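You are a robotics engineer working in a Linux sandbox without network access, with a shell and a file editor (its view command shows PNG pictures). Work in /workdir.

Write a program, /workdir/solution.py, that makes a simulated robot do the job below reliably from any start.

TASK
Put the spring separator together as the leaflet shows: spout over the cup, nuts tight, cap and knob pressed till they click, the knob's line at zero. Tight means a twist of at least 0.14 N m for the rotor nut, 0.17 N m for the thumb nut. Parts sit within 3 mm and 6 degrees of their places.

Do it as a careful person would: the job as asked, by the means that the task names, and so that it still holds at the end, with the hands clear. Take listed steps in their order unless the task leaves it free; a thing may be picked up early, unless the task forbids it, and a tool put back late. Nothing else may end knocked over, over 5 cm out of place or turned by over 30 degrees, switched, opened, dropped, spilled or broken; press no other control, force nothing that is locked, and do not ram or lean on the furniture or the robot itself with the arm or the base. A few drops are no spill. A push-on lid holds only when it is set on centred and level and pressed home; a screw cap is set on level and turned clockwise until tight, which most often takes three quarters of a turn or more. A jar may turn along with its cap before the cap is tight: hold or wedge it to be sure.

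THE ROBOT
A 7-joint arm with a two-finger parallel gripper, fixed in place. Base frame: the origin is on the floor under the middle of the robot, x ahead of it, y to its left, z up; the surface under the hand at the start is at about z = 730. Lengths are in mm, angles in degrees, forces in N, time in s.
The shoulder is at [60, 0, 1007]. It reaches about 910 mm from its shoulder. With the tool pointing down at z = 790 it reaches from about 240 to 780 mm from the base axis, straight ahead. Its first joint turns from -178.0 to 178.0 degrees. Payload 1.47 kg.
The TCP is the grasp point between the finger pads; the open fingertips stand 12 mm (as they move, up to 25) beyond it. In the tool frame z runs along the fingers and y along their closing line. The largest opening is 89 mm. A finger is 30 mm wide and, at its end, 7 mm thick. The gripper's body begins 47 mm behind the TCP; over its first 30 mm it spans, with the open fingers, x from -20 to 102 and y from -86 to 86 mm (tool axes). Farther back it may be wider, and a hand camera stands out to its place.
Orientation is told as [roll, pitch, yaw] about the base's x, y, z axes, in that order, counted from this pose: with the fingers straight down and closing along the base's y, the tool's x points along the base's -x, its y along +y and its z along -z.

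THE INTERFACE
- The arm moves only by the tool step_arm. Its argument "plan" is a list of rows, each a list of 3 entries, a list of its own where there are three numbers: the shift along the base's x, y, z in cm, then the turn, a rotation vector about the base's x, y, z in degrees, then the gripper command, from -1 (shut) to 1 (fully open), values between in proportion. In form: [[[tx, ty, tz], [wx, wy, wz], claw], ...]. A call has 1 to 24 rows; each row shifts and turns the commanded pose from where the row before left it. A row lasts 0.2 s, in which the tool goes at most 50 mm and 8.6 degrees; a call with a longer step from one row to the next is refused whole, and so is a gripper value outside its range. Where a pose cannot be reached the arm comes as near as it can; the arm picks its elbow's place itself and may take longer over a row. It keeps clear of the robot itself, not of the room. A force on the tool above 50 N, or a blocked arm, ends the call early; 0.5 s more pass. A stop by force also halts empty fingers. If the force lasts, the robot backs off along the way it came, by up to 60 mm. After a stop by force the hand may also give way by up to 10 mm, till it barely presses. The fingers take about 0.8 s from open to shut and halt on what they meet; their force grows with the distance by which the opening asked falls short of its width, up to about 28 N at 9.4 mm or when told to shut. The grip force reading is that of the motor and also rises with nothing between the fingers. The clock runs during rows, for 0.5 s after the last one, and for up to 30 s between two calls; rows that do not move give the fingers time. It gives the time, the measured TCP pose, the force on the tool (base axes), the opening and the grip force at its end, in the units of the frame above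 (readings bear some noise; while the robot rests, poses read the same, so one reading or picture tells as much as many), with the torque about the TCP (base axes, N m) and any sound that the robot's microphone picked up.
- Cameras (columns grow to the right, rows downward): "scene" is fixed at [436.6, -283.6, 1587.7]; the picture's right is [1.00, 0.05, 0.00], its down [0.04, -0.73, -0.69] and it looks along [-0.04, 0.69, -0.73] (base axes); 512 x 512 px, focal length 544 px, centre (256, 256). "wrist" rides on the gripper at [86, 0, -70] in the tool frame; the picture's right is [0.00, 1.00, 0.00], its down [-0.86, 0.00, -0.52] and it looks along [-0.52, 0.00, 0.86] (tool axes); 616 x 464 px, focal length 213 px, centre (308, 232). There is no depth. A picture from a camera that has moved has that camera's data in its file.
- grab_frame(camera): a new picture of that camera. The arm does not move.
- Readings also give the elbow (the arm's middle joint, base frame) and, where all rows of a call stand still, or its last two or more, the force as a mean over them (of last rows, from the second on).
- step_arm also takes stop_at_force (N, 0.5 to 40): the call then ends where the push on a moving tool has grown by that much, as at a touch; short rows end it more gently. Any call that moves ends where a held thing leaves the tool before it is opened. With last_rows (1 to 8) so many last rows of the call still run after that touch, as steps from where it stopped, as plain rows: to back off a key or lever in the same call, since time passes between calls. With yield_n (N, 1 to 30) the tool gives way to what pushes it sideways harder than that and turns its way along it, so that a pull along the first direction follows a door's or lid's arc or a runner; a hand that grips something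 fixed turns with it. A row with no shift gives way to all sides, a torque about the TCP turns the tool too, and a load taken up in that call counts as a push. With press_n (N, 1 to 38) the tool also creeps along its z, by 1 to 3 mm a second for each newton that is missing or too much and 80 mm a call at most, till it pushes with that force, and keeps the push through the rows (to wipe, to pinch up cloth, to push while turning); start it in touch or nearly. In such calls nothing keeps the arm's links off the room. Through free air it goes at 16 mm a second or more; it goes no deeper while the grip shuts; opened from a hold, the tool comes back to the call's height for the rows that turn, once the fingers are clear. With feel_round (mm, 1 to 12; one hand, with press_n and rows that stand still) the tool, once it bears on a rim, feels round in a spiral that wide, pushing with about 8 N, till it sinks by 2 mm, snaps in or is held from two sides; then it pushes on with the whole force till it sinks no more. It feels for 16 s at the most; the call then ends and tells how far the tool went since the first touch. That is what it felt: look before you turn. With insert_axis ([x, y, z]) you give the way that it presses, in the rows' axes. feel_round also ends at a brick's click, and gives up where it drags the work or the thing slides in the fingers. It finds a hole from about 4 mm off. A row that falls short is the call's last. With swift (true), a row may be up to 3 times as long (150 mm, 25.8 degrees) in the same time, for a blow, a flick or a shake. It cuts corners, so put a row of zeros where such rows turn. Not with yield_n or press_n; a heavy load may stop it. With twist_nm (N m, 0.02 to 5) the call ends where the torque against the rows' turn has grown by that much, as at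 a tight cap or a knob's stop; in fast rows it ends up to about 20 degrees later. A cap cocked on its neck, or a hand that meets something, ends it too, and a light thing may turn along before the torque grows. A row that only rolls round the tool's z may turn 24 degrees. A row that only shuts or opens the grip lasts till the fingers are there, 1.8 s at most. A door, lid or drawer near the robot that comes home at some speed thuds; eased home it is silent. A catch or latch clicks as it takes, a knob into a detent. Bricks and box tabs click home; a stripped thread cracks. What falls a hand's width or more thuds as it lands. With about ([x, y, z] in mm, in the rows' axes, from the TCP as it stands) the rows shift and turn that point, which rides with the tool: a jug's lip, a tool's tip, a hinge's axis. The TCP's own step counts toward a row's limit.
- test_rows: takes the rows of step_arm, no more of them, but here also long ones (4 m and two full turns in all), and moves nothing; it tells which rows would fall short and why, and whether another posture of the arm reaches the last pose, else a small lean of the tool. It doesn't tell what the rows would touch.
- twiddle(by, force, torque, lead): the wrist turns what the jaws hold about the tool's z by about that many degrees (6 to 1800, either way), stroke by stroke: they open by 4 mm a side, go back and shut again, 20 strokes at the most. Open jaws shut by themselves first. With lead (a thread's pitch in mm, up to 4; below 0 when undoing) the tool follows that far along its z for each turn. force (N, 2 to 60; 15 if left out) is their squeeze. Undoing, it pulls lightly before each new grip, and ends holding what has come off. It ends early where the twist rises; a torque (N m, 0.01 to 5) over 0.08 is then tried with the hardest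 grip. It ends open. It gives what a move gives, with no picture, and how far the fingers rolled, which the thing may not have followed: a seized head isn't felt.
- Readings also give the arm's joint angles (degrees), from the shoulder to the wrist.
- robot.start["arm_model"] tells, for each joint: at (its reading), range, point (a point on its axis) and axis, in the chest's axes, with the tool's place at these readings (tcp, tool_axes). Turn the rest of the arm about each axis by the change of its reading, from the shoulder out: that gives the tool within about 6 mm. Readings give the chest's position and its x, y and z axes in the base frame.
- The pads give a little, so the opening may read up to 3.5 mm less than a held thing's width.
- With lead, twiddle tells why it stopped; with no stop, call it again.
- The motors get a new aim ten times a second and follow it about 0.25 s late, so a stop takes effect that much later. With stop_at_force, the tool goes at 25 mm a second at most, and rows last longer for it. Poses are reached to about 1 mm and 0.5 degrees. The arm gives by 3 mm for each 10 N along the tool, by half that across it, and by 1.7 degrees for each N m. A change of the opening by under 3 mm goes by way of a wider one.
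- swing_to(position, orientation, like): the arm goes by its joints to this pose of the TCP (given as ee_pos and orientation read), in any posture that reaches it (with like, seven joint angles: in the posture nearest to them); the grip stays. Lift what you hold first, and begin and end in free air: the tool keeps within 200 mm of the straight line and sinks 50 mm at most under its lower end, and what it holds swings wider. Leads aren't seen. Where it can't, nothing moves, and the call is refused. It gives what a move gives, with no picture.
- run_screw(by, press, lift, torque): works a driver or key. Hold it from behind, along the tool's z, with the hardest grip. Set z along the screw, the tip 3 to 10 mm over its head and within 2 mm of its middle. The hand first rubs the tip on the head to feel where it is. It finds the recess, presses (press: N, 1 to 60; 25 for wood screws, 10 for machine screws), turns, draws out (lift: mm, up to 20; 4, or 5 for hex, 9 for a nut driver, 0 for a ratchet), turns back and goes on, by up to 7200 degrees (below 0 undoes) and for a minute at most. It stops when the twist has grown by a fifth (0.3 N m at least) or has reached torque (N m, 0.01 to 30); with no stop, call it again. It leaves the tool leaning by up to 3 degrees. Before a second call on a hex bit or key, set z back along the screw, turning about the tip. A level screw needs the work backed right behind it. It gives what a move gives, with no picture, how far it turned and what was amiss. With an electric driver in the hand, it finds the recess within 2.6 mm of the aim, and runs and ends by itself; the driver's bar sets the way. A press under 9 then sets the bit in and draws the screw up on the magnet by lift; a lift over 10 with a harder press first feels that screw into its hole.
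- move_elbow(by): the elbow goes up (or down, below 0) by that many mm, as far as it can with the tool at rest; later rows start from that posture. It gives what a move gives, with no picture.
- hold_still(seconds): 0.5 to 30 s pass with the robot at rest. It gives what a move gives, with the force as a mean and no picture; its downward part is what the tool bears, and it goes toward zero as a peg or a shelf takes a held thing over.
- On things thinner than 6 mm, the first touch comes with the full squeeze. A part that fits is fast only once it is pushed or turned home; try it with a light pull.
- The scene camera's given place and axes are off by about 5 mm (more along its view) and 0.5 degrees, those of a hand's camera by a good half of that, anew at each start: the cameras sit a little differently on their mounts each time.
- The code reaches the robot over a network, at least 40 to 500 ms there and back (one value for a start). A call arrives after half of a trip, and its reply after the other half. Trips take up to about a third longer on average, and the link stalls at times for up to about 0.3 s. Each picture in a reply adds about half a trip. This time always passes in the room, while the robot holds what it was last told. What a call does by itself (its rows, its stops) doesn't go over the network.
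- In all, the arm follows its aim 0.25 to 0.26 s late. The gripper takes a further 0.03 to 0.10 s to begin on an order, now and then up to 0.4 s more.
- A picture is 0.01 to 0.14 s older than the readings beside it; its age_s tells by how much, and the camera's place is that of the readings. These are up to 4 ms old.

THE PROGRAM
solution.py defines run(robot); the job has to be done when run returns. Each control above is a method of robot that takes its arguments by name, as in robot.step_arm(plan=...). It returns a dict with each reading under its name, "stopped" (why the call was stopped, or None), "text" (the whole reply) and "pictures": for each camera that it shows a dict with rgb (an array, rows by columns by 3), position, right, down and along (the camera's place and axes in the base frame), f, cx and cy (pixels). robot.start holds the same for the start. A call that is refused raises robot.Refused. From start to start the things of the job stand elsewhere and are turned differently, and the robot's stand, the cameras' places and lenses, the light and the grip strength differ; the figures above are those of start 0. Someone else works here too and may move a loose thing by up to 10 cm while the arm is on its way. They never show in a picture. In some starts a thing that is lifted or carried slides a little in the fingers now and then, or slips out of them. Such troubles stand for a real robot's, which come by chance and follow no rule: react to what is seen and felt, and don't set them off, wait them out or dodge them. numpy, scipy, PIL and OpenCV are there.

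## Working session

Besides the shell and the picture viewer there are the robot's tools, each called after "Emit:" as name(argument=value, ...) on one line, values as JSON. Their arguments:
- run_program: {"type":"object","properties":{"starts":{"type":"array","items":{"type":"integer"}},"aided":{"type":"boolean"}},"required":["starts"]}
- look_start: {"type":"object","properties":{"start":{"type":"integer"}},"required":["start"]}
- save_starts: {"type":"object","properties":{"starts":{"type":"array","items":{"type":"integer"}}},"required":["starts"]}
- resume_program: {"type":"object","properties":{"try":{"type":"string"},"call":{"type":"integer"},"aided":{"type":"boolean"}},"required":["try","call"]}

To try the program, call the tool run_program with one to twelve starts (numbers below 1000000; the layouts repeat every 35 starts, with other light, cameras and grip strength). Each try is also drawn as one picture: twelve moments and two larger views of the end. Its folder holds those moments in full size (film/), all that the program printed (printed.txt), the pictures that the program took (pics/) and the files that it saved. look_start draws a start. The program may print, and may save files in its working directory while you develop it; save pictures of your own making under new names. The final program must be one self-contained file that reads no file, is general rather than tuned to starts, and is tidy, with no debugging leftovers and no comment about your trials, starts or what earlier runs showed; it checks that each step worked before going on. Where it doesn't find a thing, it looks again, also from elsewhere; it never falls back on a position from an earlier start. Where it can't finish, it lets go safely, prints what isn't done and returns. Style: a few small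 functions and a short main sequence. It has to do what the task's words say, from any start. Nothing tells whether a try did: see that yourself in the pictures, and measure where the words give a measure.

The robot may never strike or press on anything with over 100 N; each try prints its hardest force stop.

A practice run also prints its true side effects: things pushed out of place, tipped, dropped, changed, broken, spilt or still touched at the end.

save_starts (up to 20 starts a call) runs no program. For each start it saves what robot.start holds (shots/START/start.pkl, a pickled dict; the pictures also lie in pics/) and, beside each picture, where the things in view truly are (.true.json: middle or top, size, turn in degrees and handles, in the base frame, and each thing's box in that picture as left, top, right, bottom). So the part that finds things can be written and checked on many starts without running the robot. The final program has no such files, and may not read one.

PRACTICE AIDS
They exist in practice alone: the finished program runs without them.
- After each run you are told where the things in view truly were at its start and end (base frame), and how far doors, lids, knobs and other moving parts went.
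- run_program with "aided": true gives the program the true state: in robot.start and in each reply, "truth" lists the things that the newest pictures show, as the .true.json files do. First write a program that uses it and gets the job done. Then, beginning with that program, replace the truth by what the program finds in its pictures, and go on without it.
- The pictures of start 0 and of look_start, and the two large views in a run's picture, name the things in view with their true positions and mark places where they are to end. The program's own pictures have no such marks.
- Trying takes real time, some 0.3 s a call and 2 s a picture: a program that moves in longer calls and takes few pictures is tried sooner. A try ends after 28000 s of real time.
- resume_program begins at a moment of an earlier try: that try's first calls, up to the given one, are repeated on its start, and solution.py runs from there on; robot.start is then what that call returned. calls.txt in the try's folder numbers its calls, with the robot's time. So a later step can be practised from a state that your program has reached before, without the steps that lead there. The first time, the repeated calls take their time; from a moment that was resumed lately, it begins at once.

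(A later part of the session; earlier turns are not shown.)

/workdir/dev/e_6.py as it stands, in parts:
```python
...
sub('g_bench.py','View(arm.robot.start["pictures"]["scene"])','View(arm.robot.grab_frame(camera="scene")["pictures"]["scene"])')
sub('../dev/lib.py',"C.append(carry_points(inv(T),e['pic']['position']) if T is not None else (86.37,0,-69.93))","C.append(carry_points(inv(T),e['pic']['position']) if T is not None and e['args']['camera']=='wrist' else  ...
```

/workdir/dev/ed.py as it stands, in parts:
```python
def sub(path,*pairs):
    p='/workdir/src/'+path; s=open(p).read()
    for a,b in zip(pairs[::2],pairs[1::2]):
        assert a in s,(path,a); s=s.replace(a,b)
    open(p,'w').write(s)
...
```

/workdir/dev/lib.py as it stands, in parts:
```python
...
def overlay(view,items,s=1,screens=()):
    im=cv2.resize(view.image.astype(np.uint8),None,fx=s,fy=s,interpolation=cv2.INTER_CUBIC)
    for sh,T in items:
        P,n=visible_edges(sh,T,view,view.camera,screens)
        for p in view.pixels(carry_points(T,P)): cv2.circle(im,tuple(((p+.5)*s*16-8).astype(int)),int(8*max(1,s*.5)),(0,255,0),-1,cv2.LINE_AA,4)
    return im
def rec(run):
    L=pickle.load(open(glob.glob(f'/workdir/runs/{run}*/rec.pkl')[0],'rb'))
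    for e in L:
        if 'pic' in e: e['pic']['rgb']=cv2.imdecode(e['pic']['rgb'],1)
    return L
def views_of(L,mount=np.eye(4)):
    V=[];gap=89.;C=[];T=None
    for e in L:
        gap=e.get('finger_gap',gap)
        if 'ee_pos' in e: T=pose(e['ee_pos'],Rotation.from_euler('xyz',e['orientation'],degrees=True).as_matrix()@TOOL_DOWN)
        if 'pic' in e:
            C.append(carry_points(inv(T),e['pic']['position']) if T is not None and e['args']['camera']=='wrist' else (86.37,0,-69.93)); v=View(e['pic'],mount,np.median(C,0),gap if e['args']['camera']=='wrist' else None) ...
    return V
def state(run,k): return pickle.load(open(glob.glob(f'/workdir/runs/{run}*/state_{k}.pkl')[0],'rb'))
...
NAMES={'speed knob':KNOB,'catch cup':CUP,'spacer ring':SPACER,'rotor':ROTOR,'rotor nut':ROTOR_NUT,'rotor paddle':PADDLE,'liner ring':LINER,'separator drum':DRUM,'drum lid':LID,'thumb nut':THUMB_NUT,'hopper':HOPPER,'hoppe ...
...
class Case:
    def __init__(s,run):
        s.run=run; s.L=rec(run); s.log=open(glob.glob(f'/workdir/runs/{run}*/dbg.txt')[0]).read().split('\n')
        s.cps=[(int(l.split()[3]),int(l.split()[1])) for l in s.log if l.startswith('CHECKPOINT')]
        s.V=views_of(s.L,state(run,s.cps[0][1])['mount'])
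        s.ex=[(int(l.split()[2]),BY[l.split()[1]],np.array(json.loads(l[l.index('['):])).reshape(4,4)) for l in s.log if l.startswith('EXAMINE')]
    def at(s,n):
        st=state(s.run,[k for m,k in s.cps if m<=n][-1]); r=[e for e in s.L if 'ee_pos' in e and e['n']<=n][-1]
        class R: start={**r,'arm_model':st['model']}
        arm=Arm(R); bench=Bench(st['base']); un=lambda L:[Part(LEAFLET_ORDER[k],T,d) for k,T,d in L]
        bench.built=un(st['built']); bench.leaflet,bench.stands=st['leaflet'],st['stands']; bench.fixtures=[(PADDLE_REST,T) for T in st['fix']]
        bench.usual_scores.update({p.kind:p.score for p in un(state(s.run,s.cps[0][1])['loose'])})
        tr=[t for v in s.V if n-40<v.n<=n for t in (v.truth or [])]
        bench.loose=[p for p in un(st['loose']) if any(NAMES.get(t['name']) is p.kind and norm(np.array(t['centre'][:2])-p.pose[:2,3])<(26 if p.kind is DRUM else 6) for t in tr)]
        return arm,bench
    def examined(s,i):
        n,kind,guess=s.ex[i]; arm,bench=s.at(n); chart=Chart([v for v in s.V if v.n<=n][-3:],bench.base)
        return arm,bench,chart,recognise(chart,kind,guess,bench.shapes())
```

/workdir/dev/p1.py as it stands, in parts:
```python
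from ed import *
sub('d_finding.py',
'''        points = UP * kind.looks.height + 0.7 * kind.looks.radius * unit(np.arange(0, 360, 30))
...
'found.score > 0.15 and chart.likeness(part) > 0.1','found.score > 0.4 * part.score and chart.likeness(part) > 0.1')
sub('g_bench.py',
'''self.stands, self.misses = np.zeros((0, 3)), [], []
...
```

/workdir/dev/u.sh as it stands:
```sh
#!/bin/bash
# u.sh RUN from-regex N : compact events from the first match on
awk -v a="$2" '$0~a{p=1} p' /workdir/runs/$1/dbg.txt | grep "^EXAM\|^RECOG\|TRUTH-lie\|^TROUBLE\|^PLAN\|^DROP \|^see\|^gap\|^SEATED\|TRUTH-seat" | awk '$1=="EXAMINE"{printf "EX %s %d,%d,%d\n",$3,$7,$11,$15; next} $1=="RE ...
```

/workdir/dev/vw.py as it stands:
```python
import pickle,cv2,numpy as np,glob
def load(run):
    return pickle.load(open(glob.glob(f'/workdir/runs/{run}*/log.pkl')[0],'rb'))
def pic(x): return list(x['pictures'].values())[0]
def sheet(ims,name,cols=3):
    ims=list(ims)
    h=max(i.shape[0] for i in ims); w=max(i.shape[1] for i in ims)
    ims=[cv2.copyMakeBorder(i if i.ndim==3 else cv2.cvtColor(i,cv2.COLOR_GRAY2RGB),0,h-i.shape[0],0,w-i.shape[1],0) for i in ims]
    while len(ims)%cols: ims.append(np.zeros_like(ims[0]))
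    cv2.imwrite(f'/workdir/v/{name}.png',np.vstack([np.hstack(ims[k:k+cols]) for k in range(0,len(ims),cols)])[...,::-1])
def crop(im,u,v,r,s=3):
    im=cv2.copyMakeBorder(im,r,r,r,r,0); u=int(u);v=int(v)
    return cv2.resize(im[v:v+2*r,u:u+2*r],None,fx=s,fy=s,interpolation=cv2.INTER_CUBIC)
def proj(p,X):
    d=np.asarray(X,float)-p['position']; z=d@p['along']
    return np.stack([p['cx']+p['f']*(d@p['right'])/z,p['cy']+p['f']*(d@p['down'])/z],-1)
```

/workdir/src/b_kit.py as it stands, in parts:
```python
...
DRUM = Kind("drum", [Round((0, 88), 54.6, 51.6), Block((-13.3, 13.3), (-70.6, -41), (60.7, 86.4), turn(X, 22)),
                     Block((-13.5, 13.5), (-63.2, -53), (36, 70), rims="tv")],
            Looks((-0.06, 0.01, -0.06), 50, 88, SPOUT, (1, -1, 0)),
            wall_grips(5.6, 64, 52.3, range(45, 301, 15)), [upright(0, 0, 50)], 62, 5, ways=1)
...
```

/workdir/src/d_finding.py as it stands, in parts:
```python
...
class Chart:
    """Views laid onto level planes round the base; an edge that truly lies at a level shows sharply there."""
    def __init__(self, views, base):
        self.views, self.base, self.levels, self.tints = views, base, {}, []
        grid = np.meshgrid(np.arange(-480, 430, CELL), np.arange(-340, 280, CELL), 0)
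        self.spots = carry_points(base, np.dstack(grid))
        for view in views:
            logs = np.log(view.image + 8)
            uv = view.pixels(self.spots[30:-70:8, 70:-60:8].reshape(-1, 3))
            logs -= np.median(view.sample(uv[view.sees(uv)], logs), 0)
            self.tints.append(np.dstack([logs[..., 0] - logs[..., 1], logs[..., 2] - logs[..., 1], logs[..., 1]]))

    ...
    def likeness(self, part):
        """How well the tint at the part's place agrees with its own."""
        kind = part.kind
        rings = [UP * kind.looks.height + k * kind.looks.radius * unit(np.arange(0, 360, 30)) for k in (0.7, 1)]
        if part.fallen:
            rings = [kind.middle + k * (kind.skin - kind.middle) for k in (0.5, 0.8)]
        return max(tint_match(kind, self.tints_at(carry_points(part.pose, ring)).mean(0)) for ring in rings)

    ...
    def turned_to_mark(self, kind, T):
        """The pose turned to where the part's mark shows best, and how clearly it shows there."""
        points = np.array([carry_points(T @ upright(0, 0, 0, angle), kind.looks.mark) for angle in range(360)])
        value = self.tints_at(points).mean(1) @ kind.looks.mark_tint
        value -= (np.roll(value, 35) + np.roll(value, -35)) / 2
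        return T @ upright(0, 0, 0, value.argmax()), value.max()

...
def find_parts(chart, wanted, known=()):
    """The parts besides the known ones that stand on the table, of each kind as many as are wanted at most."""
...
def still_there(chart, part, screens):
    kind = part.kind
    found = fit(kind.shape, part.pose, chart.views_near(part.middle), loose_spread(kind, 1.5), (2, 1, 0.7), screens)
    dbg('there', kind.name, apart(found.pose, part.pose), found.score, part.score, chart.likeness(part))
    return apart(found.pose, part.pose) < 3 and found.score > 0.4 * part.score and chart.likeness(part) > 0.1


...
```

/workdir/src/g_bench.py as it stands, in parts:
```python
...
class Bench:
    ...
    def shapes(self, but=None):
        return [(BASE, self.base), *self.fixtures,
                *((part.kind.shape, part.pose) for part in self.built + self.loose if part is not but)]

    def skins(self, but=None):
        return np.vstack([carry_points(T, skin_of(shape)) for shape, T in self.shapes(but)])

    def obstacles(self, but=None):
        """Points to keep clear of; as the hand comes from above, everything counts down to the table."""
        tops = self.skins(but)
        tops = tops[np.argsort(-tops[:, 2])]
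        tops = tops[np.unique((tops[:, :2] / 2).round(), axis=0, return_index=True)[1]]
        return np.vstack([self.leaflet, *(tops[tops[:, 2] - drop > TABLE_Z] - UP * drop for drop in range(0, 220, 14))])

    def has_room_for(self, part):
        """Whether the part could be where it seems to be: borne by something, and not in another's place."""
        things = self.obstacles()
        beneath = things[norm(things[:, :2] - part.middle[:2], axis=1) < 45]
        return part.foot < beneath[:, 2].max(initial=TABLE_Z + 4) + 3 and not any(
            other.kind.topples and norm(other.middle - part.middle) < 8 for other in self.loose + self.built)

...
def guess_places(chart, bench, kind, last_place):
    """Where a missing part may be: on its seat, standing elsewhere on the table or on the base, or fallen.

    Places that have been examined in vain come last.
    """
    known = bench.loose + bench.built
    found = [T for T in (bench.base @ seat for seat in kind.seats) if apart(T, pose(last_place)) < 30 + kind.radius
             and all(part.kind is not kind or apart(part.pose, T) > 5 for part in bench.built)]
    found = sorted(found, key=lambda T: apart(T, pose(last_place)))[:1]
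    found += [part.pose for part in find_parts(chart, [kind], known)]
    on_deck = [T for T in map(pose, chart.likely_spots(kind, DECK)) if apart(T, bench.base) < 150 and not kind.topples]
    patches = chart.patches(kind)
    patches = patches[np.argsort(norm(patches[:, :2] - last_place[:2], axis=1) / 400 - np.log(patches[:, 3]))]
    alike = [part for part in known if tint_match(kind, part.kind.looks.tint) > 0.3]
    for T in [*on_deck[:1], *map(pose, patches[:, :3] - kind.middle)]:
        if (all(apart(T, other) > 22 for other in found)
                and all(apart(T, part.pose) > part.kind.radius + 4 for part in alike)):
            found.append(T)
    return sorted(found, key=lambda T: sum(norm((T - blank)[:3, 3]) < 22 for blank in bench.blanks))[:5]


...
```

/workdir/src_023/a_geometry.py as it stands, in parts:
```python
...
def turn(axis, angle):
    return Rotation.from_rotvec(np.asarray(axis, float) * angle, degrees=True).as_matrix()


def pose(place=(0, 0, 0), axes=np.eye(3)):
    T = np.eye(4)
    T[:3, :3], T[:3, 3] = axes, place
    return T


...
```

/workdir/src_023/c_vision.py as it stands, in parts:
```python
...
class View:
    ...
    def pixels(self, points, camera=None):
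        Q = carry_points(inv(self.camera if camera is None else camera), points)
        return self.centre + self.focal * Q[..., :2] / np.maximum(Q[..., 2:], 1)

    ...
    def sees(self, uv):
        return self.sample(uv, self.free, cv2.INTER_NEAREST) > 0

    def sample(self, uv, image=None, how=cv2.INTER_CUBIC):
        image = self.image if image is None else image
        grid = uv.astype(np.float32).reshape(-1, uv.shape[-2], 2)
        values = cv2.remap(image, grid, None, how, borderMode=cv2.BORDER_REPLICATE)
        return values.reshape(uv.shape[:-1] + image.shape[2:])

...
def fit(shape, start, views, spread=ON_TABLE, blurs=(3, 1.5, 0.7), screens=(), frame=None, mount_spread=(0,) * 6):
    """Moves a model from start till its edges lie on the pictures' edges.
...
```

```bash
cd /workdir; python3 - <<'E'
s=open('dev/lib.py').read()
s=s.replace("s.run=run; s.L=rec(run);","s.run=run; s.L=pickle.load(open(glob.glob(f'/workdir/runs/{run}*/rec.pkl')[0],'rb'));")
s=s.replace("        s.V=views_of(s.L,state(run,s.cps[0][1])['mount'])\n","        s.mount=state(run,s.cps[0][1])['mount']\n")
s=s.replace("    def at(s,n):","""    def views(s,n,k):
        idx=[i for i,e in enumerate(s.L) if 'pic' in e and e['n']<=n][-k:]
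        return views_of([{**e,'pic':{**e['pic'],'rgb':cv2.imdecode(e['pic']['rgb'],1)}} if 'pic' in e else e for e in s.L[idx[0]-1:idx[-1]+1]],s.mount)
    def at(s,n):""")
s=s.replace("tr=[t for v in s.V if n-40<v.n<=n for t in (v.truth or [])]","tr=[t for e in s.L if n-40<e['n']<=n and 'pic' in e for t in (e.get('truth') or [])]")
s=s.replace("if any(NAMES.get(t['name'])","if not tr or any(NAMES.get(t['name'])")
s=s.replace("Chart([v for v in s.V if v.n<=n][-3:],bench.base)","Chart(s.views(n,3),bench.base)")
open('dev/lib.py','w').write(s)
E
cat > dev/e_10.py <<'E'
from ed import *
sub('d_finding.py',
'''            logs -= np.median(view.sample(uv[view.sees(uv)], logs), 0)
''','''            seen = view.sees(uv)
            logs -= np.median(view.sample(uv[seen], logs) if seen.sum() > 30 else logs[view.free > 0], 0)
''',
'chart.likeness(part) > 0.1\n        return part','chart.likeness(part) > 0.2\n        return part')
sub('g_bench.py',
'''        things = self.obstacles()
        beneath''','''        things = self.skins()
        beneath''',
'''    found += [part.pose for part in find_parts(chart, [kind], known)]
''','''    found += [part.pose for part in find_parts(chart, [kind], known)]
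''')
E
dev/py e_10.py; grep -l "^EXAMINE drum" runs/0[12]*/dbg.txt; grep -h -A3 "^EXAMINE drum" runs/02[012]*/dbg.txt runs/025_start212/dbg.txt | grep "^mark\|^RECOG" | cut -c1-100
```

```text
runs/018_start0/dbg.txt
runs/020_start36/dbg.txt
runs/020_start38/dbg.txt
runs/025_start212/dbg.txt
runs/025_start215/dbg.txt
runs/025_start219/dbg.txt
mark [np.float64(1.0130170740158064)]
RECOGNISED drum [302.93, 627.04, 774.0] 0.0 0.0 0.36 0.99
mark [np.float64(0.4501188787689898)]
RECOGNISED drum [498.23, 337.62, 804.39] 9.35 22.11 0.2 0.63
mark [np.float64(0.4356063872728555)]
RECOGNISED drum [497.09, 337.72, 802.41] 11.21 18.63 0.21 0.66
mark [np.float64(0.4087714279885404)]
RECOGNISED drum [498.65, 339.73, 812.52] 7.42 31.84 0.19 0.7
mark [np.float64(0.4379333332472015)]
RECOGNISED drum [496.29, 337.92, 802.48] 11.75 18.28 0.21 0.66
mark [np.float64(0.4078722719568759)]
RECOGNISED drum [499.37, 338.91, 810.31] 9.16 28.18 0.19 0.68
mark [np.float64(0.25020637223497033)]
RECOGNISED drum [472.15, 599.75, 844.78] 10.6 61.49 0.17 0.68
mark [np.float64(0.8427708888193592)]
RECOGNISED drum [194.42, 843.11, 774.0] 0.0 0.0 0.23 0.99
```

```bash
cd /workdir; cat > dev/w9.py <<'E'
from lib import *
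ims=[]
for run,which in (('020_start36',0),('025_start212',1)):
    c=Case(run); i=[k for k,e in enumerate(c.ex) if e[1] is DRUM][which]
    arm,bench,chart,part=c.examined(i); out=[]
    for T in (part.pose,part.pose@pose(2*DRUM.middle,turn(X,180))):
        T,cl=chart.turned_to_mark(DRUM,T); f=fit(DRUM.shape,T,chart.views,(2,2,0,0,0,3),(2,1,.7),bench.shapes()); out.append((round(cl,2),round(f.score,2)))
    print(run,out); ims+=[overlay(v,[(DRUM.shape,part.pose)])[::2,::2] for v in chart.views]
for run,n,at in (('025_start219',509,(145,714,776)),('025_start216',371,(578,420,744)),('025_start215',742,(255,558,776))):
    c=Case(run); V=c.views(n,12); v=min([v for v in V if v.sees(v.pixels([at]))[0]],key=lambda v:norm(v.camera[:3,3]-at)); ims.append(v.image.astype(np.uint8)[::2,::2])
sheet(ims,'a',3)
E
timeout 200 dev/py w9.py
```

```text
020_start36 [(np.float64(1.01), np.float64(0.35)), (np.float64(0.79), np.float64(0.3))]
025_start212 [(np.float64(0.83), np.float64(0.23)), (np.float64(0.97), np.float64(0.31))]
```

View /workdir/v/a.png

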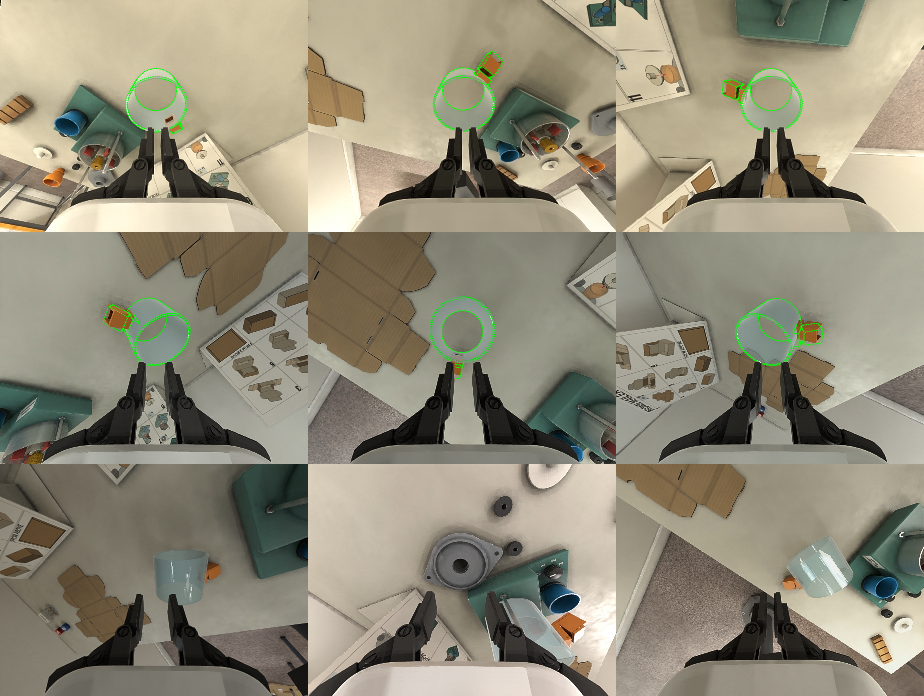

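```bash
cd /workdir; cat > dev/w10.py <<'E'
from lib import *
c=Case('025_start215'); last=None
for e in c.L:
    for t in (e.get('truth') or []) if 'pic' in e else []:
        if t['name']=='separator drum' and (last is None or norm(np.array(t['centre'])-last[1])>5):
            print(e['n'],t['centre'],t['tilt'],'prev seen',last and last[0])
        if t['name']=='separator drum': last=(e['n'],np.array(t['centre']))
E
dev/py w10.py; dev/u.sh 025_start215 "^DROP rotor_nut" 60 1500
```

```text
1 [393.0, 737.0, 774.0] 0 prev seen None
201 [333.0, 661.0, 774.0] 0 prev seen 196
486 [206.0, 524.0, 774.0] 0 prev seen 468
492 [149.0, 588.0, 774.0] 0 prev seen 486
497 [231.0, 621.0, 808.0] 9 prev seen 492
503 [201.0, 610.0, 785.0] 28 prev seen 497
604 [255.0, 558.0, 776.0] 90 prev seen 600
DROP rotor_nut [-54.0,-17.0,208.0]|TROUBLE it has slipped out|EX 212 331,743,745|-|EX 228 729,277,745|-|EX 245 678,281,745|REC rotor nut [688.4,281.6,753.7] 89.28 11.84 0.52 0.23|T [-552.4,634.3,-10.7] tilt 49 89 yaw 170.0 -173|EX 261 360,744,745|-|EX 276 694,248,745|REC rotor nut [694.3,273.3,753.5] 64.22 10.32 0.38 0.14|T [-558.3,642.6,-10.5] tilt 49 64 yaw 170.0 28|TROUBLE it lies where the hand cannot turn it over|EX 308 680,280,745|REC rotor nut [688.5,281.5,753.3] 97.29 10.16 0.51 0.23|T [-552.5,634.4,-10.3] tilt 49 97 yaw 170.0 -179|EX 325 699,304,745|REC rotor nut [700.5,294.6,755.6] 89.37 13.71 0.5 0.23|T [-564.5,621.3,-12.6] tilt 49 89 yaw 170.0 -84|EX 342 283,668,745|REC rotor nut [283.7,674.0,762.3] 80.65 19.64 0.29 0.18|T [-147.7,241.9,-19.3] tilt 49 81 yaw 170.0 -89|EX 357 728,280,745|REC rotor nut [707.0,289.6,756.8] 90.27 14.92 0.41 0.16|T [-571.0,626.4,-13.8] tilt 49 90 yaw 170.0 -134|EX 372 693,249,745|REC rotor nut [688.6,281.2,756.0] 102.52 12.08 0.28 0.16|T [-552.6,634.7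,-13.0] tilt 49 103 yaw 170.0 35|EX 389 354,657,730|REC drum [354.2,658.0,774.0] 0.0 0.0 0.37 1.0|T [-21.2,2.9,0.0] tilt 0 0 yaw -98.0 -98|TROUBLE it lies where the hand cannot turn it over|EX 419 680,282,745|REC rotor nut [688.5,281.7,753.3] 93.81 10.78 0.53 0.24|T [-552.5,634.2,-10.3] tilt 49 94 yaw 170.0 -172|EX 436 699,304,745|REC rotor nut [702.2,294.2,757.4] 95.19 14.61 0.34 0.22|T [-566.2,621.7,-14.4] tilt 49 95 yaw 170.0 -76|EX 452 531,180,723|-|EX 468 283,668,745|REC rotor nut [28
```

```bash
cd /workdir; awk '/#468 /{p=1} /#504 /{exit} p' runs/025_start215/dbg.txt | cut -c1-175 | sed 's/ M\[[^]]*\]//; s/, /,/g' | head -50; echo; awk '/#194 /{p=1} /#202 /{exit} p' runs/025_start215/dbg.txt | cut -c1-150 | sed 's/ M\[[^]]*\]//; s/, /,/g' | head -12
```

```text
   #468 picture
EXAMINE rotor_nut 468 [1.0,0.0,0.0,283.15,0.0,1.0,0.0,668.74,0.0,0.0,1.0,745.0,0.0,0.0,0.0,1.0]
RECOGNISED rotor nut [282.49,667.77,764.73] 116.03 19.25 0.72 0.27
   TRUTH-lie [-146.49,248.23,-21.73] tilt 49 116 yaw 170.0 165
PLAN turn rotor nut 116.03 116.03 0.0 0.0 92.07 15.09 28.28 [190.12,574.77,750.31]
   #469 1  t1033.8 p[282.8,668.8,852.6] y142 F[-0.24,-0.05,-0.23] g37.4/0.1 j3=-2 
   #470 24  t1039.5 p[283.1,668.4,928.3] y-95 F[0.1,0.5,0.3] g37.5/0.1 j3=15 
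   #471 16  t1043.2 p[283.0,668.6,928.4] y-16 F[0.11,-0.38,0.12] g37.5/0.1 j3=25 
   #472 24 {'stop_at_force': 5} t1048.5 p[281.9,668.4,811.5] y-16 F[0.2,-0.3,-0.4] g37.5/0.0 j3=24 
   #473 6 {'stop_at_force': 5} t1050.3 p[282.9,669.2,791.9] y-16 F[-0.05,0.05,-0.16] g37.6/0.1 j3=23 
   #474 15 {'stop_at_force': 3.5} t1053.8 p[282.7,668.2,776.3] y-16 F[-0.08,-0.31,0.2] g37.2/0.1 j3=23 
   #475 3  t1055.0 p[282.7,668.2,776.3] y-16 F[-0.15,-0.04,0.13] g37.2/0.1 j3=23 
   #476 1  t1056.1 p[282.8,668.1,776.5] y-16 F[0.12,0.32,0.03] g27.4/28.1 j3=23 
gap 27.4 28.28
   #477 5 {'stop_at_force': 10} t1057.7 p[282.3,668.4,788.0] y-16 F[0.08,-0.21,-1.21] g27.4/28.1 j3=23 
   #478 move_elbow {'by': 100} t1058.8 p[282.5,668.5,788.4] y-16 F[0.2,1.0,-1.4] g27.4/28.6 j3=12 out of reach,approached as far as the arm can: row 1
   #479 21  t1063.5 p[201.4,573.5,777.0] y-89 F[0.38,-0.06,-1.08] g27.4/28.7 j3=1 
   #480 23 {'stop_at_force': 3.5} t1064.9 p[201.1,574.4,776.4] y-89 F[-0.6,0.4,0.1] g27.4/28.4 j3=1 stopped in row 4: FORCE
   #481 1  t1065.8 p[201.1,574.4,776.4] y-89 F[0.06,0.22,-0.07] g36.8/0.1 j3=1 
   #482 9 {'stop_at_force': 5} t1068.2 p[201.3,574.8,810.4] y-89 F[0.05,-0.04,-0.04] g36.8/0.0 j3=1 
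   #483 17  t1072.1 p[199.4,574.9,928.6] y6 F[0.26,0.14,0.11] g36.8/0.1 j3=16 
   #484 8  t1074.3 p[199.6,575.7,829.8] y6 F[1.63,0.58,6.42] g38.9/0.5 j3=16 
   #485 8 {'stop_at_force': 5} t1076.9 p[200.0,574.8,802.8] y6 F[-0.22,0.21,0.45] g48.0/28.0 j3=14 
   #486 picture
   #487 move_elbow {'by': 100} t1077.9 p[199.7,574.7,802.8] y6 F[0.3,0.8,0.5] g48.0/28.0 j3=14 out of reach,approached as far as the arm can: row 1
   #488 24  t1083.2 p[199.7,574.1,928.6] y-85 F[-0.1,0.5,-1.4] g48.0/28.0 j3=3 
   #489 6  t1085.0 p[199.3,574.6,928.5] y-104 F[-0.04,-0.04,-1.55] g48.0/27.7 j3=0 
   #490 8  t1087.1 p[200.0,575.0,827.3] y-104 F[0.31,0.25,-1.28] g48.0/27.6 j3=-1 
   #491 8 {'stop_at_force': 5} t1089.3 p[199.4,575.5,802.8] y-104 F[0.04,0.24,-1.25] g48.0/27.2 j3=-1 
   #492 picture
   #493 24  t1094.7 p[199.3,574.5,929.0] y165 F[0.4,0.4,-1.5] g48.0/27.4 j3=-14 
   #494 6  t1096.5 p[199.7,574.9,928.4] y146 F[-0.03,-0.12,-1.33] g48.0/27.2 j3=-16 
   #495 8  t1098.6 p[202.9,575.4,833.3] y146 F[0.98,-2.26,7.72] g48.0/27.8 j3=-16 
   #496 7 {'stop_at_force': 5} t1099.7 p[202.5,576.7,831.9] y146 F[0.0,-0.3,-1.6] g48.0/27.6 j3=-16 stopped in row 3: FORCE
   #497 picture
EXAMINE rotor_nut 497 [-0.05,0.44,0.9,190.12,1.0,0.06,0.02,574.77,-0.05,0.9,-0.44,750.31,0.0,0.0,0.0,1.0]
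RECOGNISED rotor nut [185.47,581.63,775.96] 48.31 33.05 0.27 0.43
   TRUTH-lie [-49.47,334.37,-32.96] tilt 49 48 yaw 170.0 120
TROUBLE it is not where it was set down
LOST rotor nut
   #498 1  t1104.5 p[203.1,577.0,832.9] y146 F[-0.13,0.2,-0.44] g56.2/0.0 j3=-16 
   #499 9 {'stop_at_force': 5} t1106.9 p[203.2,577.5,867.9] y146 F[-0.08,0.0,0.04] g56.2/0.1 j3=-16 
CHECKPOINT 9 call 499 t 1106.9
PLAN paddle 0.0 0.0 -0.0 0.57 -93.81
   #500 1  t1108.0 p[203.1,577.5,867.9] y146 F[-0.1,0.12,-0.3] g16.2/0.0 j3=-16 
   #501 move_elbow {'by': 100} t1108.9 p[203.1,577.5,867.9] y146 F[0.6,-1.1,-0.1] g16.2/0.0 j3=-16 out of reach,approached as far as the arm can: row 1
   #502 24  t1114.3 p[508.0,206.9,929.3] y-154 F[0.34,-0.7,-0.19] g16.2/0.0 j3=-24 
   #503 picture
see paddle [-0.27,-0.13] -2.19 0.0 0.55 0.61 49

   #194 picture
   #195 15  t393.0 p[504.4,214.4,937.2] y-154 F[-0.37,-0.18,0.29] g38.4/0.1 j3=6 
   #196 picture
there hopper 0.07 0.7 0.68 0.99
there paddle 0.15 0.65 0.61 0.92
there paddle 0.4 0.63 0.59 0.95
there paddle 0.38 0.68 0.58 0.87
there paddle 0.34 0.62 0.56 0.96
there lid 0.32 0.6 0.62 0.97
there cap 0.13 0.61 0.6 0.99
there liner 0.12 0.53 0.55 1.0
there drum 0.9 0.36 0.34 1.0
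```

```bash
cd /workdir && cp final_023.py solution.py && wc -l src/*.py && cat dev/build.sh && cat src/a_geometry.py src/b_kit.py
```

```text
  208 src/a_geometry.py
  134 src/b_kit.py
  156 src/c_vision.py
  250 src/d_finding.py
  173 src/e_arm.py
  136 src/f_plan.py
  235 src/g_bench.py
  285 src/h_handling.py
  183 src/i_job.py
 1760 total
#!/bin/bash
cd /workdir
if [ -z "$1" ]; then cat src/*.py | grep -v "^ *dbg[a-z_]*(" > solution.py; else cat src/*.py dev/rec.py dev/common.py dev/$1.py > solution.py; fi
python3 -c "import ast;ast.parse(open('/workdir/solution.py').read())"; date
"""Puts the spring separator together in the order of its leaflet.

Every thing is known as a small solid model whose edges are fitted to the hand camera's pictures.
Lengths are in mm and angles in degrees. Poses are 4 x 4 matrices in the robot's base frame.
"""
import re
from contextlib import suppress
from dataclasses import dataclass
from functools import cached_property
from itertools import cycle, islice, product

import cv2
import numpy as np
from numpy.linalg import inv, norm
from scipy.ndimage import gaussian_filter
from scipy.spatial import Delaunay
from scipy.spatial.distance import cdist
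from scipy.spatial.transform import Rotation


class Trouble(Exception):
    """A step did not work out."""


# ---------------------------------------------------------------- poses

X, Y, UP = np.eye(3)
TOOL_DOWN = np.diag([-1.0, 1.0, -1.0])


def turn(axis, angle):
    return Rotation.from_rotvec(np.asarray(axis, float) * angle, degrees=True).as_matrix()


def pose(place=(0, 0, 0), axes=np.eye(3)):
    T = np.eye(4)
    T[:3, :3], T[:3, 3] = axes, place
    return T


def upright(x, y, z, yaw=0.0):
    return pose((x, y, z), turn(UP, yaw))


def nudge(six):
    return pose(six[:3], turn(six[3:6], 1))


def raised(T, dz):
    return pose(UP * dz) @ T


def tool_pose(place, heading, pitch=0.0):
    """Fingers down, the camera's side toward heading; pitch swings the fingers that way too."""
    return pose(place, turn(UP, heading + 180) @ TOOL_DOWN @ turn(Y, pitch))


def carry_points(T, points):
    return np.asarray(points, float) @ T[:3, :3].T + T[:3, 3]


def unit(angle):
    a = np.radians(angle)
    return np.stack([np.cos(a), np.sin(a), 0 * a], -1)


def wrap(angle, period=360):
    return (angle + period / 2) % period - period / 2


def yaw_of(T):
    return np.degrees(np.arctan2(T[1, 0], T[0, 0]))


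def tilt_of(T):
    return np.degrees(np.arccos(min(1.0, abs(T[2, 2]))))


def apart(A, B):
    return norm(A[:2, 3] - B[:2, 3])


def rotation_between(A, B):
    return Rotation.from_matrix(B[:3, :3] @ A[:3, :3].T).as_rotvec(degrees=True)


# ---------------------------------------------------------------- solids
# A solid tells which points are inside it. It lists the edges that a camera sees, and the lines that
# cover its skin, as rows of point and tangent.

def line(a, b):
    a, b = np.array(a, float), np.array(b, float)
    count = int(2 + 1.1 * norm(b - a) ** 0.62)
    along = (np.arange(count) + 0.8) / (count + 0.6)
    return np.c_[a + along[:, None] * (b - a), np.tile((b - a) / norm(b - a), (count, 1))]


def arc(centre, radius, start=0.0, span=360.0):
    count = max(2, int((14 + 1.6 * radius) * span / 360))
    out = unit(start + span * (np.arange(count) + 0.5) / count)
    return np.c_[centre + radius * out, np.cross(UP, out)]


class Solid:
    @cached_property
    def bounds(self):
        points = skin_of([self])
        return np.array([points.min(0) - 0.3, points.max(0) + 0.3])


class Round(Solid):
    """An upright tube or cone; rims names the circles that show from above (b: bottom, t: top)."""

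    def __init__(self, z, radius, bore=0.0, at=(0, 0), rims="bt"):
        self.z, self.at, self.rims = z, np.array([*at, 0.0]), rims
        self.radius, self.bore = np.resize(radius, 2), np.resize(bore, 2)

    def inside(self, P):
        r, z = np.hypot(P[..., 0] - self.at[0], P[..., 1] - self.at[1]), P[..., 2]
        return ((z > self.z[0]) & (z < self.z[1]) & (r < np.interp(z, self.z, self.radius) - 0.15)
                & (r >= np.interp(z, self.z, self.bore) * 1.005))

    def edges(self, eye):
        found = [arc(self.at + UP * self.z[k], r) for k in (0, 1) if "bt"[k] in self.rims or eye[2] < 0
                 for r in (self.radius[k], self.bore[k]) if r]
        e, height = eye - self.at, self.z[1] - self.z[0]
        graze = (self.radius[0] + np.diff(self.radius)[0] * (e[2] - self.z[0]) / height) / (norm(e[:2]) + 1e-6)
        if abs(graze) < 1 and height > 4.5:
            for side in (-1, 1):
                out = unit(np.degrees(np.arctan2(e[1], e[0]) + side * np.arccos(graze)))
                found.append(line(*(self.at + out * r + UP * z for r, z in zip(self.radius, self.z))))
        return found

    def skin(self):
        levels = np.linspace(*self.z, 2 + int(np.ptp(self.z) / 8))
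        return [arc(self.at + UP * z, np.interp(z, self.z, self.radius)) for z in levels]


class Block(Solid):
    """A box; rims names the edges that show (b: bottom, t: top, v: upright)."""

    def __init__(self, x, y, z, axes=np.eye(3), rims="btv", solid=True):
        self.low, self.high = np.array([x, y, z], float).T
        self.axes, self.solid = axes, solid
        corners = [(x[0], y[0]), (x[1], y[0]), (x[1], y[1]), (x[0], y[1])]
        self.frame = [(kind, line(axes @ a, axes @ b)) for p, q in zip(corners, corners[1:] + corners[:1])
                      for kind, a, b in (("b", (*p, z[0]), (*q, z[0])), ("t", (*p, z[1]), (*q, z[1])),
                                         ("v", (*p, z[0]), (*p, z[1])))]
        self.lines = [edge for kind, edge in self.frame if kind in rims]

    def inside(self, P):
        Q = P @ self.axes
        return ((Q > self.low + 0.1) & (Q < self.high - 0.1)).all(-1) & self.solid

    def edges(self, eye):
        return self.lines

    def skin(self):
        return [edge for _, edge in self.frame]


class Lozenge(Solid):
    """A plate stretched over a big circle and two small ones at either side of it."""

    def __init__(self, z, radius, ear, span):
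        self.z, self.radius, self.tip = z, radius, span + ear
        angle = np.degrees(np.arccos((radius - ear) / span))
        self.normal, top = unit(angle), UP * z[1]
        self.lines = []
        for half in (0, 180):
            ear_at = top + span * unit(half)
            self.lines += [arc(top, radius, half + angle, 180 - 2 * angle), arc(ear_at, ear, half - angle, 2 * angle)]
            self.lines += [line(top + radius * n, ear_at + ear * n) for n in unit(half + np.array([-angle, angle]))]

    def inside(self, P):
        Q = abs(P)
        return ((P[..., 2] > self.z[0]) & (P[..., 2] < self.z[1]) & (Q @ self.normal < self.radius - 0.3)
                & (Q[..., 0] < self.tip - 1) & (Q[..., 1] < self.radius - 1))

    def edges(self, eye):
        return self.lines

    def skin(self):
        return self.lines + [edge - (0, 0, np.ptp(self.z), 0, 0, 0) for edge in self.lines]


def edges_of(shape, eye):
    return np.vstack([edge for solid in shape for edge in solid.edges(eye)])


def skin_of(shape):
    return np.vstack([edge for solid in shape for edge in solid.skin()])[:, :3]


def hidden_by(shape, points, eye):
    """Which points the shape hides from the eye; a ray is tried where it crosses a solid's bounds."""
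    length = norm(eye - points, axis=1)
    rays, hidden = (eye - points) / length[:, None] + 1e-9, np.zeros(len(points), bool)
    for solid in shape:
        cuts = (solid.bounds[:, None] - points) / rays
        near, far = np.maximum(cuts.min(0).max(1), 0.6), np.minimum(cuts.max(0).min(1), length)
        hit = far > near
        if hit.any():
            along = near[hit, None] + (far - near)[hit, None] * np.linspace(0, 1, 32) ** 1.6
            hidden[hit] |= solid.inside(points[hit, None] + along[..., None] * rays[hit, None]).any(1)
    return hidden


# ---------------------------------------------------------------- the kit
# The base's frame lies on the table under the spindle: x along the tie rods, -y toward the cup.
# A part's frame lies in the middle of its underside. A tint is log(R/G), log(B/G) and log(G),
# counted from the table's own.

TABLE_Z = 730.0
DECK = 48.2
PITCH = 1.0
RODS = (-68.0, 68.0)
QUARTERS = (0, 90, 180, 270)
BASE = [Block((-87, 87), (-65.3, 65), (0, DECK), rims="tv"), Block((-87, 87), (-137.1, -60), (0, 14.5), rims="t"),
        Round((48, 51.9), 47.25, rims="t"), *(Round((54, 156), 2.85, at=(x, 0), rims="") for x in RODS),
        Round((52, 61.5), 7.6, rims=""), Block((-5, 5), (-5, 5), (62, 86), rims="v"), Round((86, 99), 2.9, rims="")]
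PADDLE_REST = [Block((-15.6, 15.6), (-61.8, 61.8), (0, 11.6), rims="t")]
LEAFLET = np.array([(x, 0.35 * z, z) for x in range(-220, 221, 10) for z in range(0, 271, 10)])


@dataclass(frozen=True)
class Grip:
    """A way to hold a part.

    width: what lies between the pads; spare: how much wider they open; low: the least height of the
    fingertips on the part; side: how far a pinched wall is from the part's axis.
    """
    width: float
    spare: float
    low: float
    side: float = 0.0
    headings: tuple = tuple(range(0, 360, 15))


@dataclass(frozen=True)
class Looks:
    """From above a part has this tint within radius at this height; mark: points of a tint that tells its turn."""
    tint: tuple
    radius: float
    height: float
    mark: tuple = ()
    mark_tint: tuple = ()


@dataclass(frozen=True, eq=False)
class Kind:
    """A kind of part.

    sink: how far above its seat it first meets the machine; play: how far above its seat it is past every rim;
    ways: in how many turns it is alike; even: whether it is alike upside down too;
    thread, snap: how much of the way home is screwed or pressed; tight: the twist (N m) that it must bear;
    wriggle: how far it is turned to and fro when it sticks; stand: its height on the table.
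    """
    name: str
    shape: list
    looks: Looks
    grips: list
    seats: list
    sink: float
    play: float
    ways: int = 24
    even: bool = False
    thread: float = 0.0
    snap: float = 0.0
    tight: float = 0.0
    wriggle: float = 0.0
    stand: float = 0.0

    @cached_property
    def skin(self):
        return skin_of(self.shape)

    @cached_property
    def top(self):
        return self.skin[:, 2].max()

    @cached_property
    def radius(self):
        return norm(self.skin[:, :2], axis=1).max()

    @property
    def middle(self):
        return UP * self.top / 2

    @property
    def topples(self):
        return self.radius < 30


def wall_grips(width, low, radius, headings=range(0, 360, 15)):
    """Pinches on either side of a tube; the headings are those for its one side, and mirrored for the other."""
    mirrored = tuple(180 - heading for heading in headings)
    return [Grip(width, 16, low, radius, tuple(headings)), Grip(width, 16, low, -radius, mirrored)]


BLACK = (-0.02, 0.05, -0.9)
SPOUT = tuple((x, y, z) for x in range(-12, 13, 6) for y, z in ((-60, 62), (-70, 56), (-80, 52)))
KNOB = Kind("knob", [Round((0, 15.8), 12.1), Block((-1.2, 1.2), (1, 11), (15.8, 17), rims="t")],
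            Looks(BLACK, 10, 16, tuple((0, y, 17) for y in range(5, 11)), (0, 0, 1)),
            [Grip(24.2, 12, 6)], [upright(60, -104, 16.7)], 9.3, 3.5, ways=1, snap=1.3)
CUP = Kind("cup", [Round((0, 40), (23, 27.3), (0, 24.8))], Looks((-1, 0.49, -0.8), 22, 40),
           [Grip(54, 12, 24)], [upright(0, -102, 16)], 6, 1.1, wriggle=11)
SPACER = Kind("spacer", [Round((0, 10), 13.6, 8.3)], Looks(BLACK, 11, 10),
              [Grip(27.2, 12, 1.5)], [upright(0, 0, 53)], 47, 4.5, even=True)
ROTOR = Kind("rotor", [
    Round((0, 4.5), 44.05, rims="t"), Round((4.5, 26), 12.5, rims="t"),
    Block((-4.9, 4.9), (-4.9, 4.9), (25, 26), rims="t", solid=False),
    *(Block((18.3, 42.6), (-5, 5), (4.5, 13.6), turn(UP, a), "t") for a in QUARTERS),
    *(Block((21.3, 39.6), (-2.1, 2.1), (5, 13.6), turn(UP, a), "t", False) for a in QUARTERS)],
    Looks((0.02, -0.06, -0.15), 25, 13.6), [Grip(25, 12, 15)], [upright(0, 0, 63)], 37, 7, ways=4, wriggle=2)
ROTOR_NUT = Kind("rotor nut", [Round((5.2, 22), 11.9), Round((21, 22), 3.4, rims="t"), Round((0, 5.2), 7.5, rims="")],
                 Looks((0.23, -0.88, -0.35), 10, 22), [Grip(23.8, 12, 8)], [upright(0, 0, 89)],
                 11, 2.7, thread=6, tight=0.14)
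PADDLE = Kind("paddle", [Block((-8.6, 8.6), (-1.95, 1.95), (0, 27.8))], Looks((0.9, -0.09, -0.8), 3, 22),
              [Grip(3.9, 12, 15, headings=(0, 180))], [upright(*(30.3 * unit(a))[:2], 68, a) for a in QUARTERS],
              9, 4.5, ways=2, even=True, stand=5)
LINER = Kind("liner", [Round((0, 40), 50.25, 48.1)], Looks((0, 0, -0.7), 40, 40),
             wall_grips(4.3, 27, 49), [upright(0, 0, 50)], 62, 2)
DRUM = Kind("drum", [Round((0, 88), 54.6, 51.6), Block((-13.3, 13.3), (-70.6, -41), (60.7, 86.4), turn(X, 22)),
                     Block((-13.5, 13.5), (-63.2, -53), (36, 70), rims="tv")],
            Looks((-0.06, 0.01, -0.06), 50, 88, SPOUT, (1, -1, 0)),
            wall_grips(5.6, 64, 52.3, range(45, 301, 15)), [upright(0, 0, 50)], 62, 5, ways=1)
LID = Kind("lid", [Lozenge((6, 10.5), 56.7, 10.5, 68), Round((10.5, 29), 21.1, 14.75, rims="t"),
                   *(Round((10, 10.9), 3.2, at=(x, 0), rims="t") for x in RODS)],
           Looks((-0.04, 0.08, -0.6), 30, 10), [Grip(41.4, 13, 13)], [upright(0, 0, 133)], 20, 2.5, ways=2)
THUMB_NUT = Kind("thumb nut", [Round((5.6, 16), 12.3), Round((15, 16), 3, rims="t"), Round((0, 5.6), 8, rims="")],
                 Looks(BLACK, 10, 16), [Grip(24.6, 12, 4)], [upright(x, 0, 144) for x in RODS],
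                 13, 3, thread=6, tight=0.17)
HOPPER = Kind("hopper", [Round((38.5, 52), 28, 25.1, rims="t"), Round((18, 38.5), (17, 28), rims=""),
                         Round((13.8, 16.8), 19.2), Round((0, 13.8), 13.7, rims="")],
              Looks((0.64, -0.9, -1.05), 22, 52), [Grip(56, 12, 37)], [upright(0, 0, 148.3)], 14, 6)
CAP = Kind("cap", [Round((6, 8.95), 28.6, rims="t"), Round((8.95, 24), 7.5, rims="t")], Looks((0, 0.03, 0.3), 24, 8.95),
           [Grip(15.5, 12, 12)], [upright(0, 0, 194.3)], 7, 2, snap=2)
LEAFLET_ORDER = (SPACER, CUP, KNOB, ROTOR, ROTOR_NUT, PADDLE, LINER, DRUM, LID, THUMB_NUT, HOPPER, CAP)
PLAINEST_FIRST = (CUP, HOPPER, ROTOR_NUT, PADDLE, LID, CAP, ROTOR, LINER, DRUM, KNOB, SPACER, THUMB_NUT)
```

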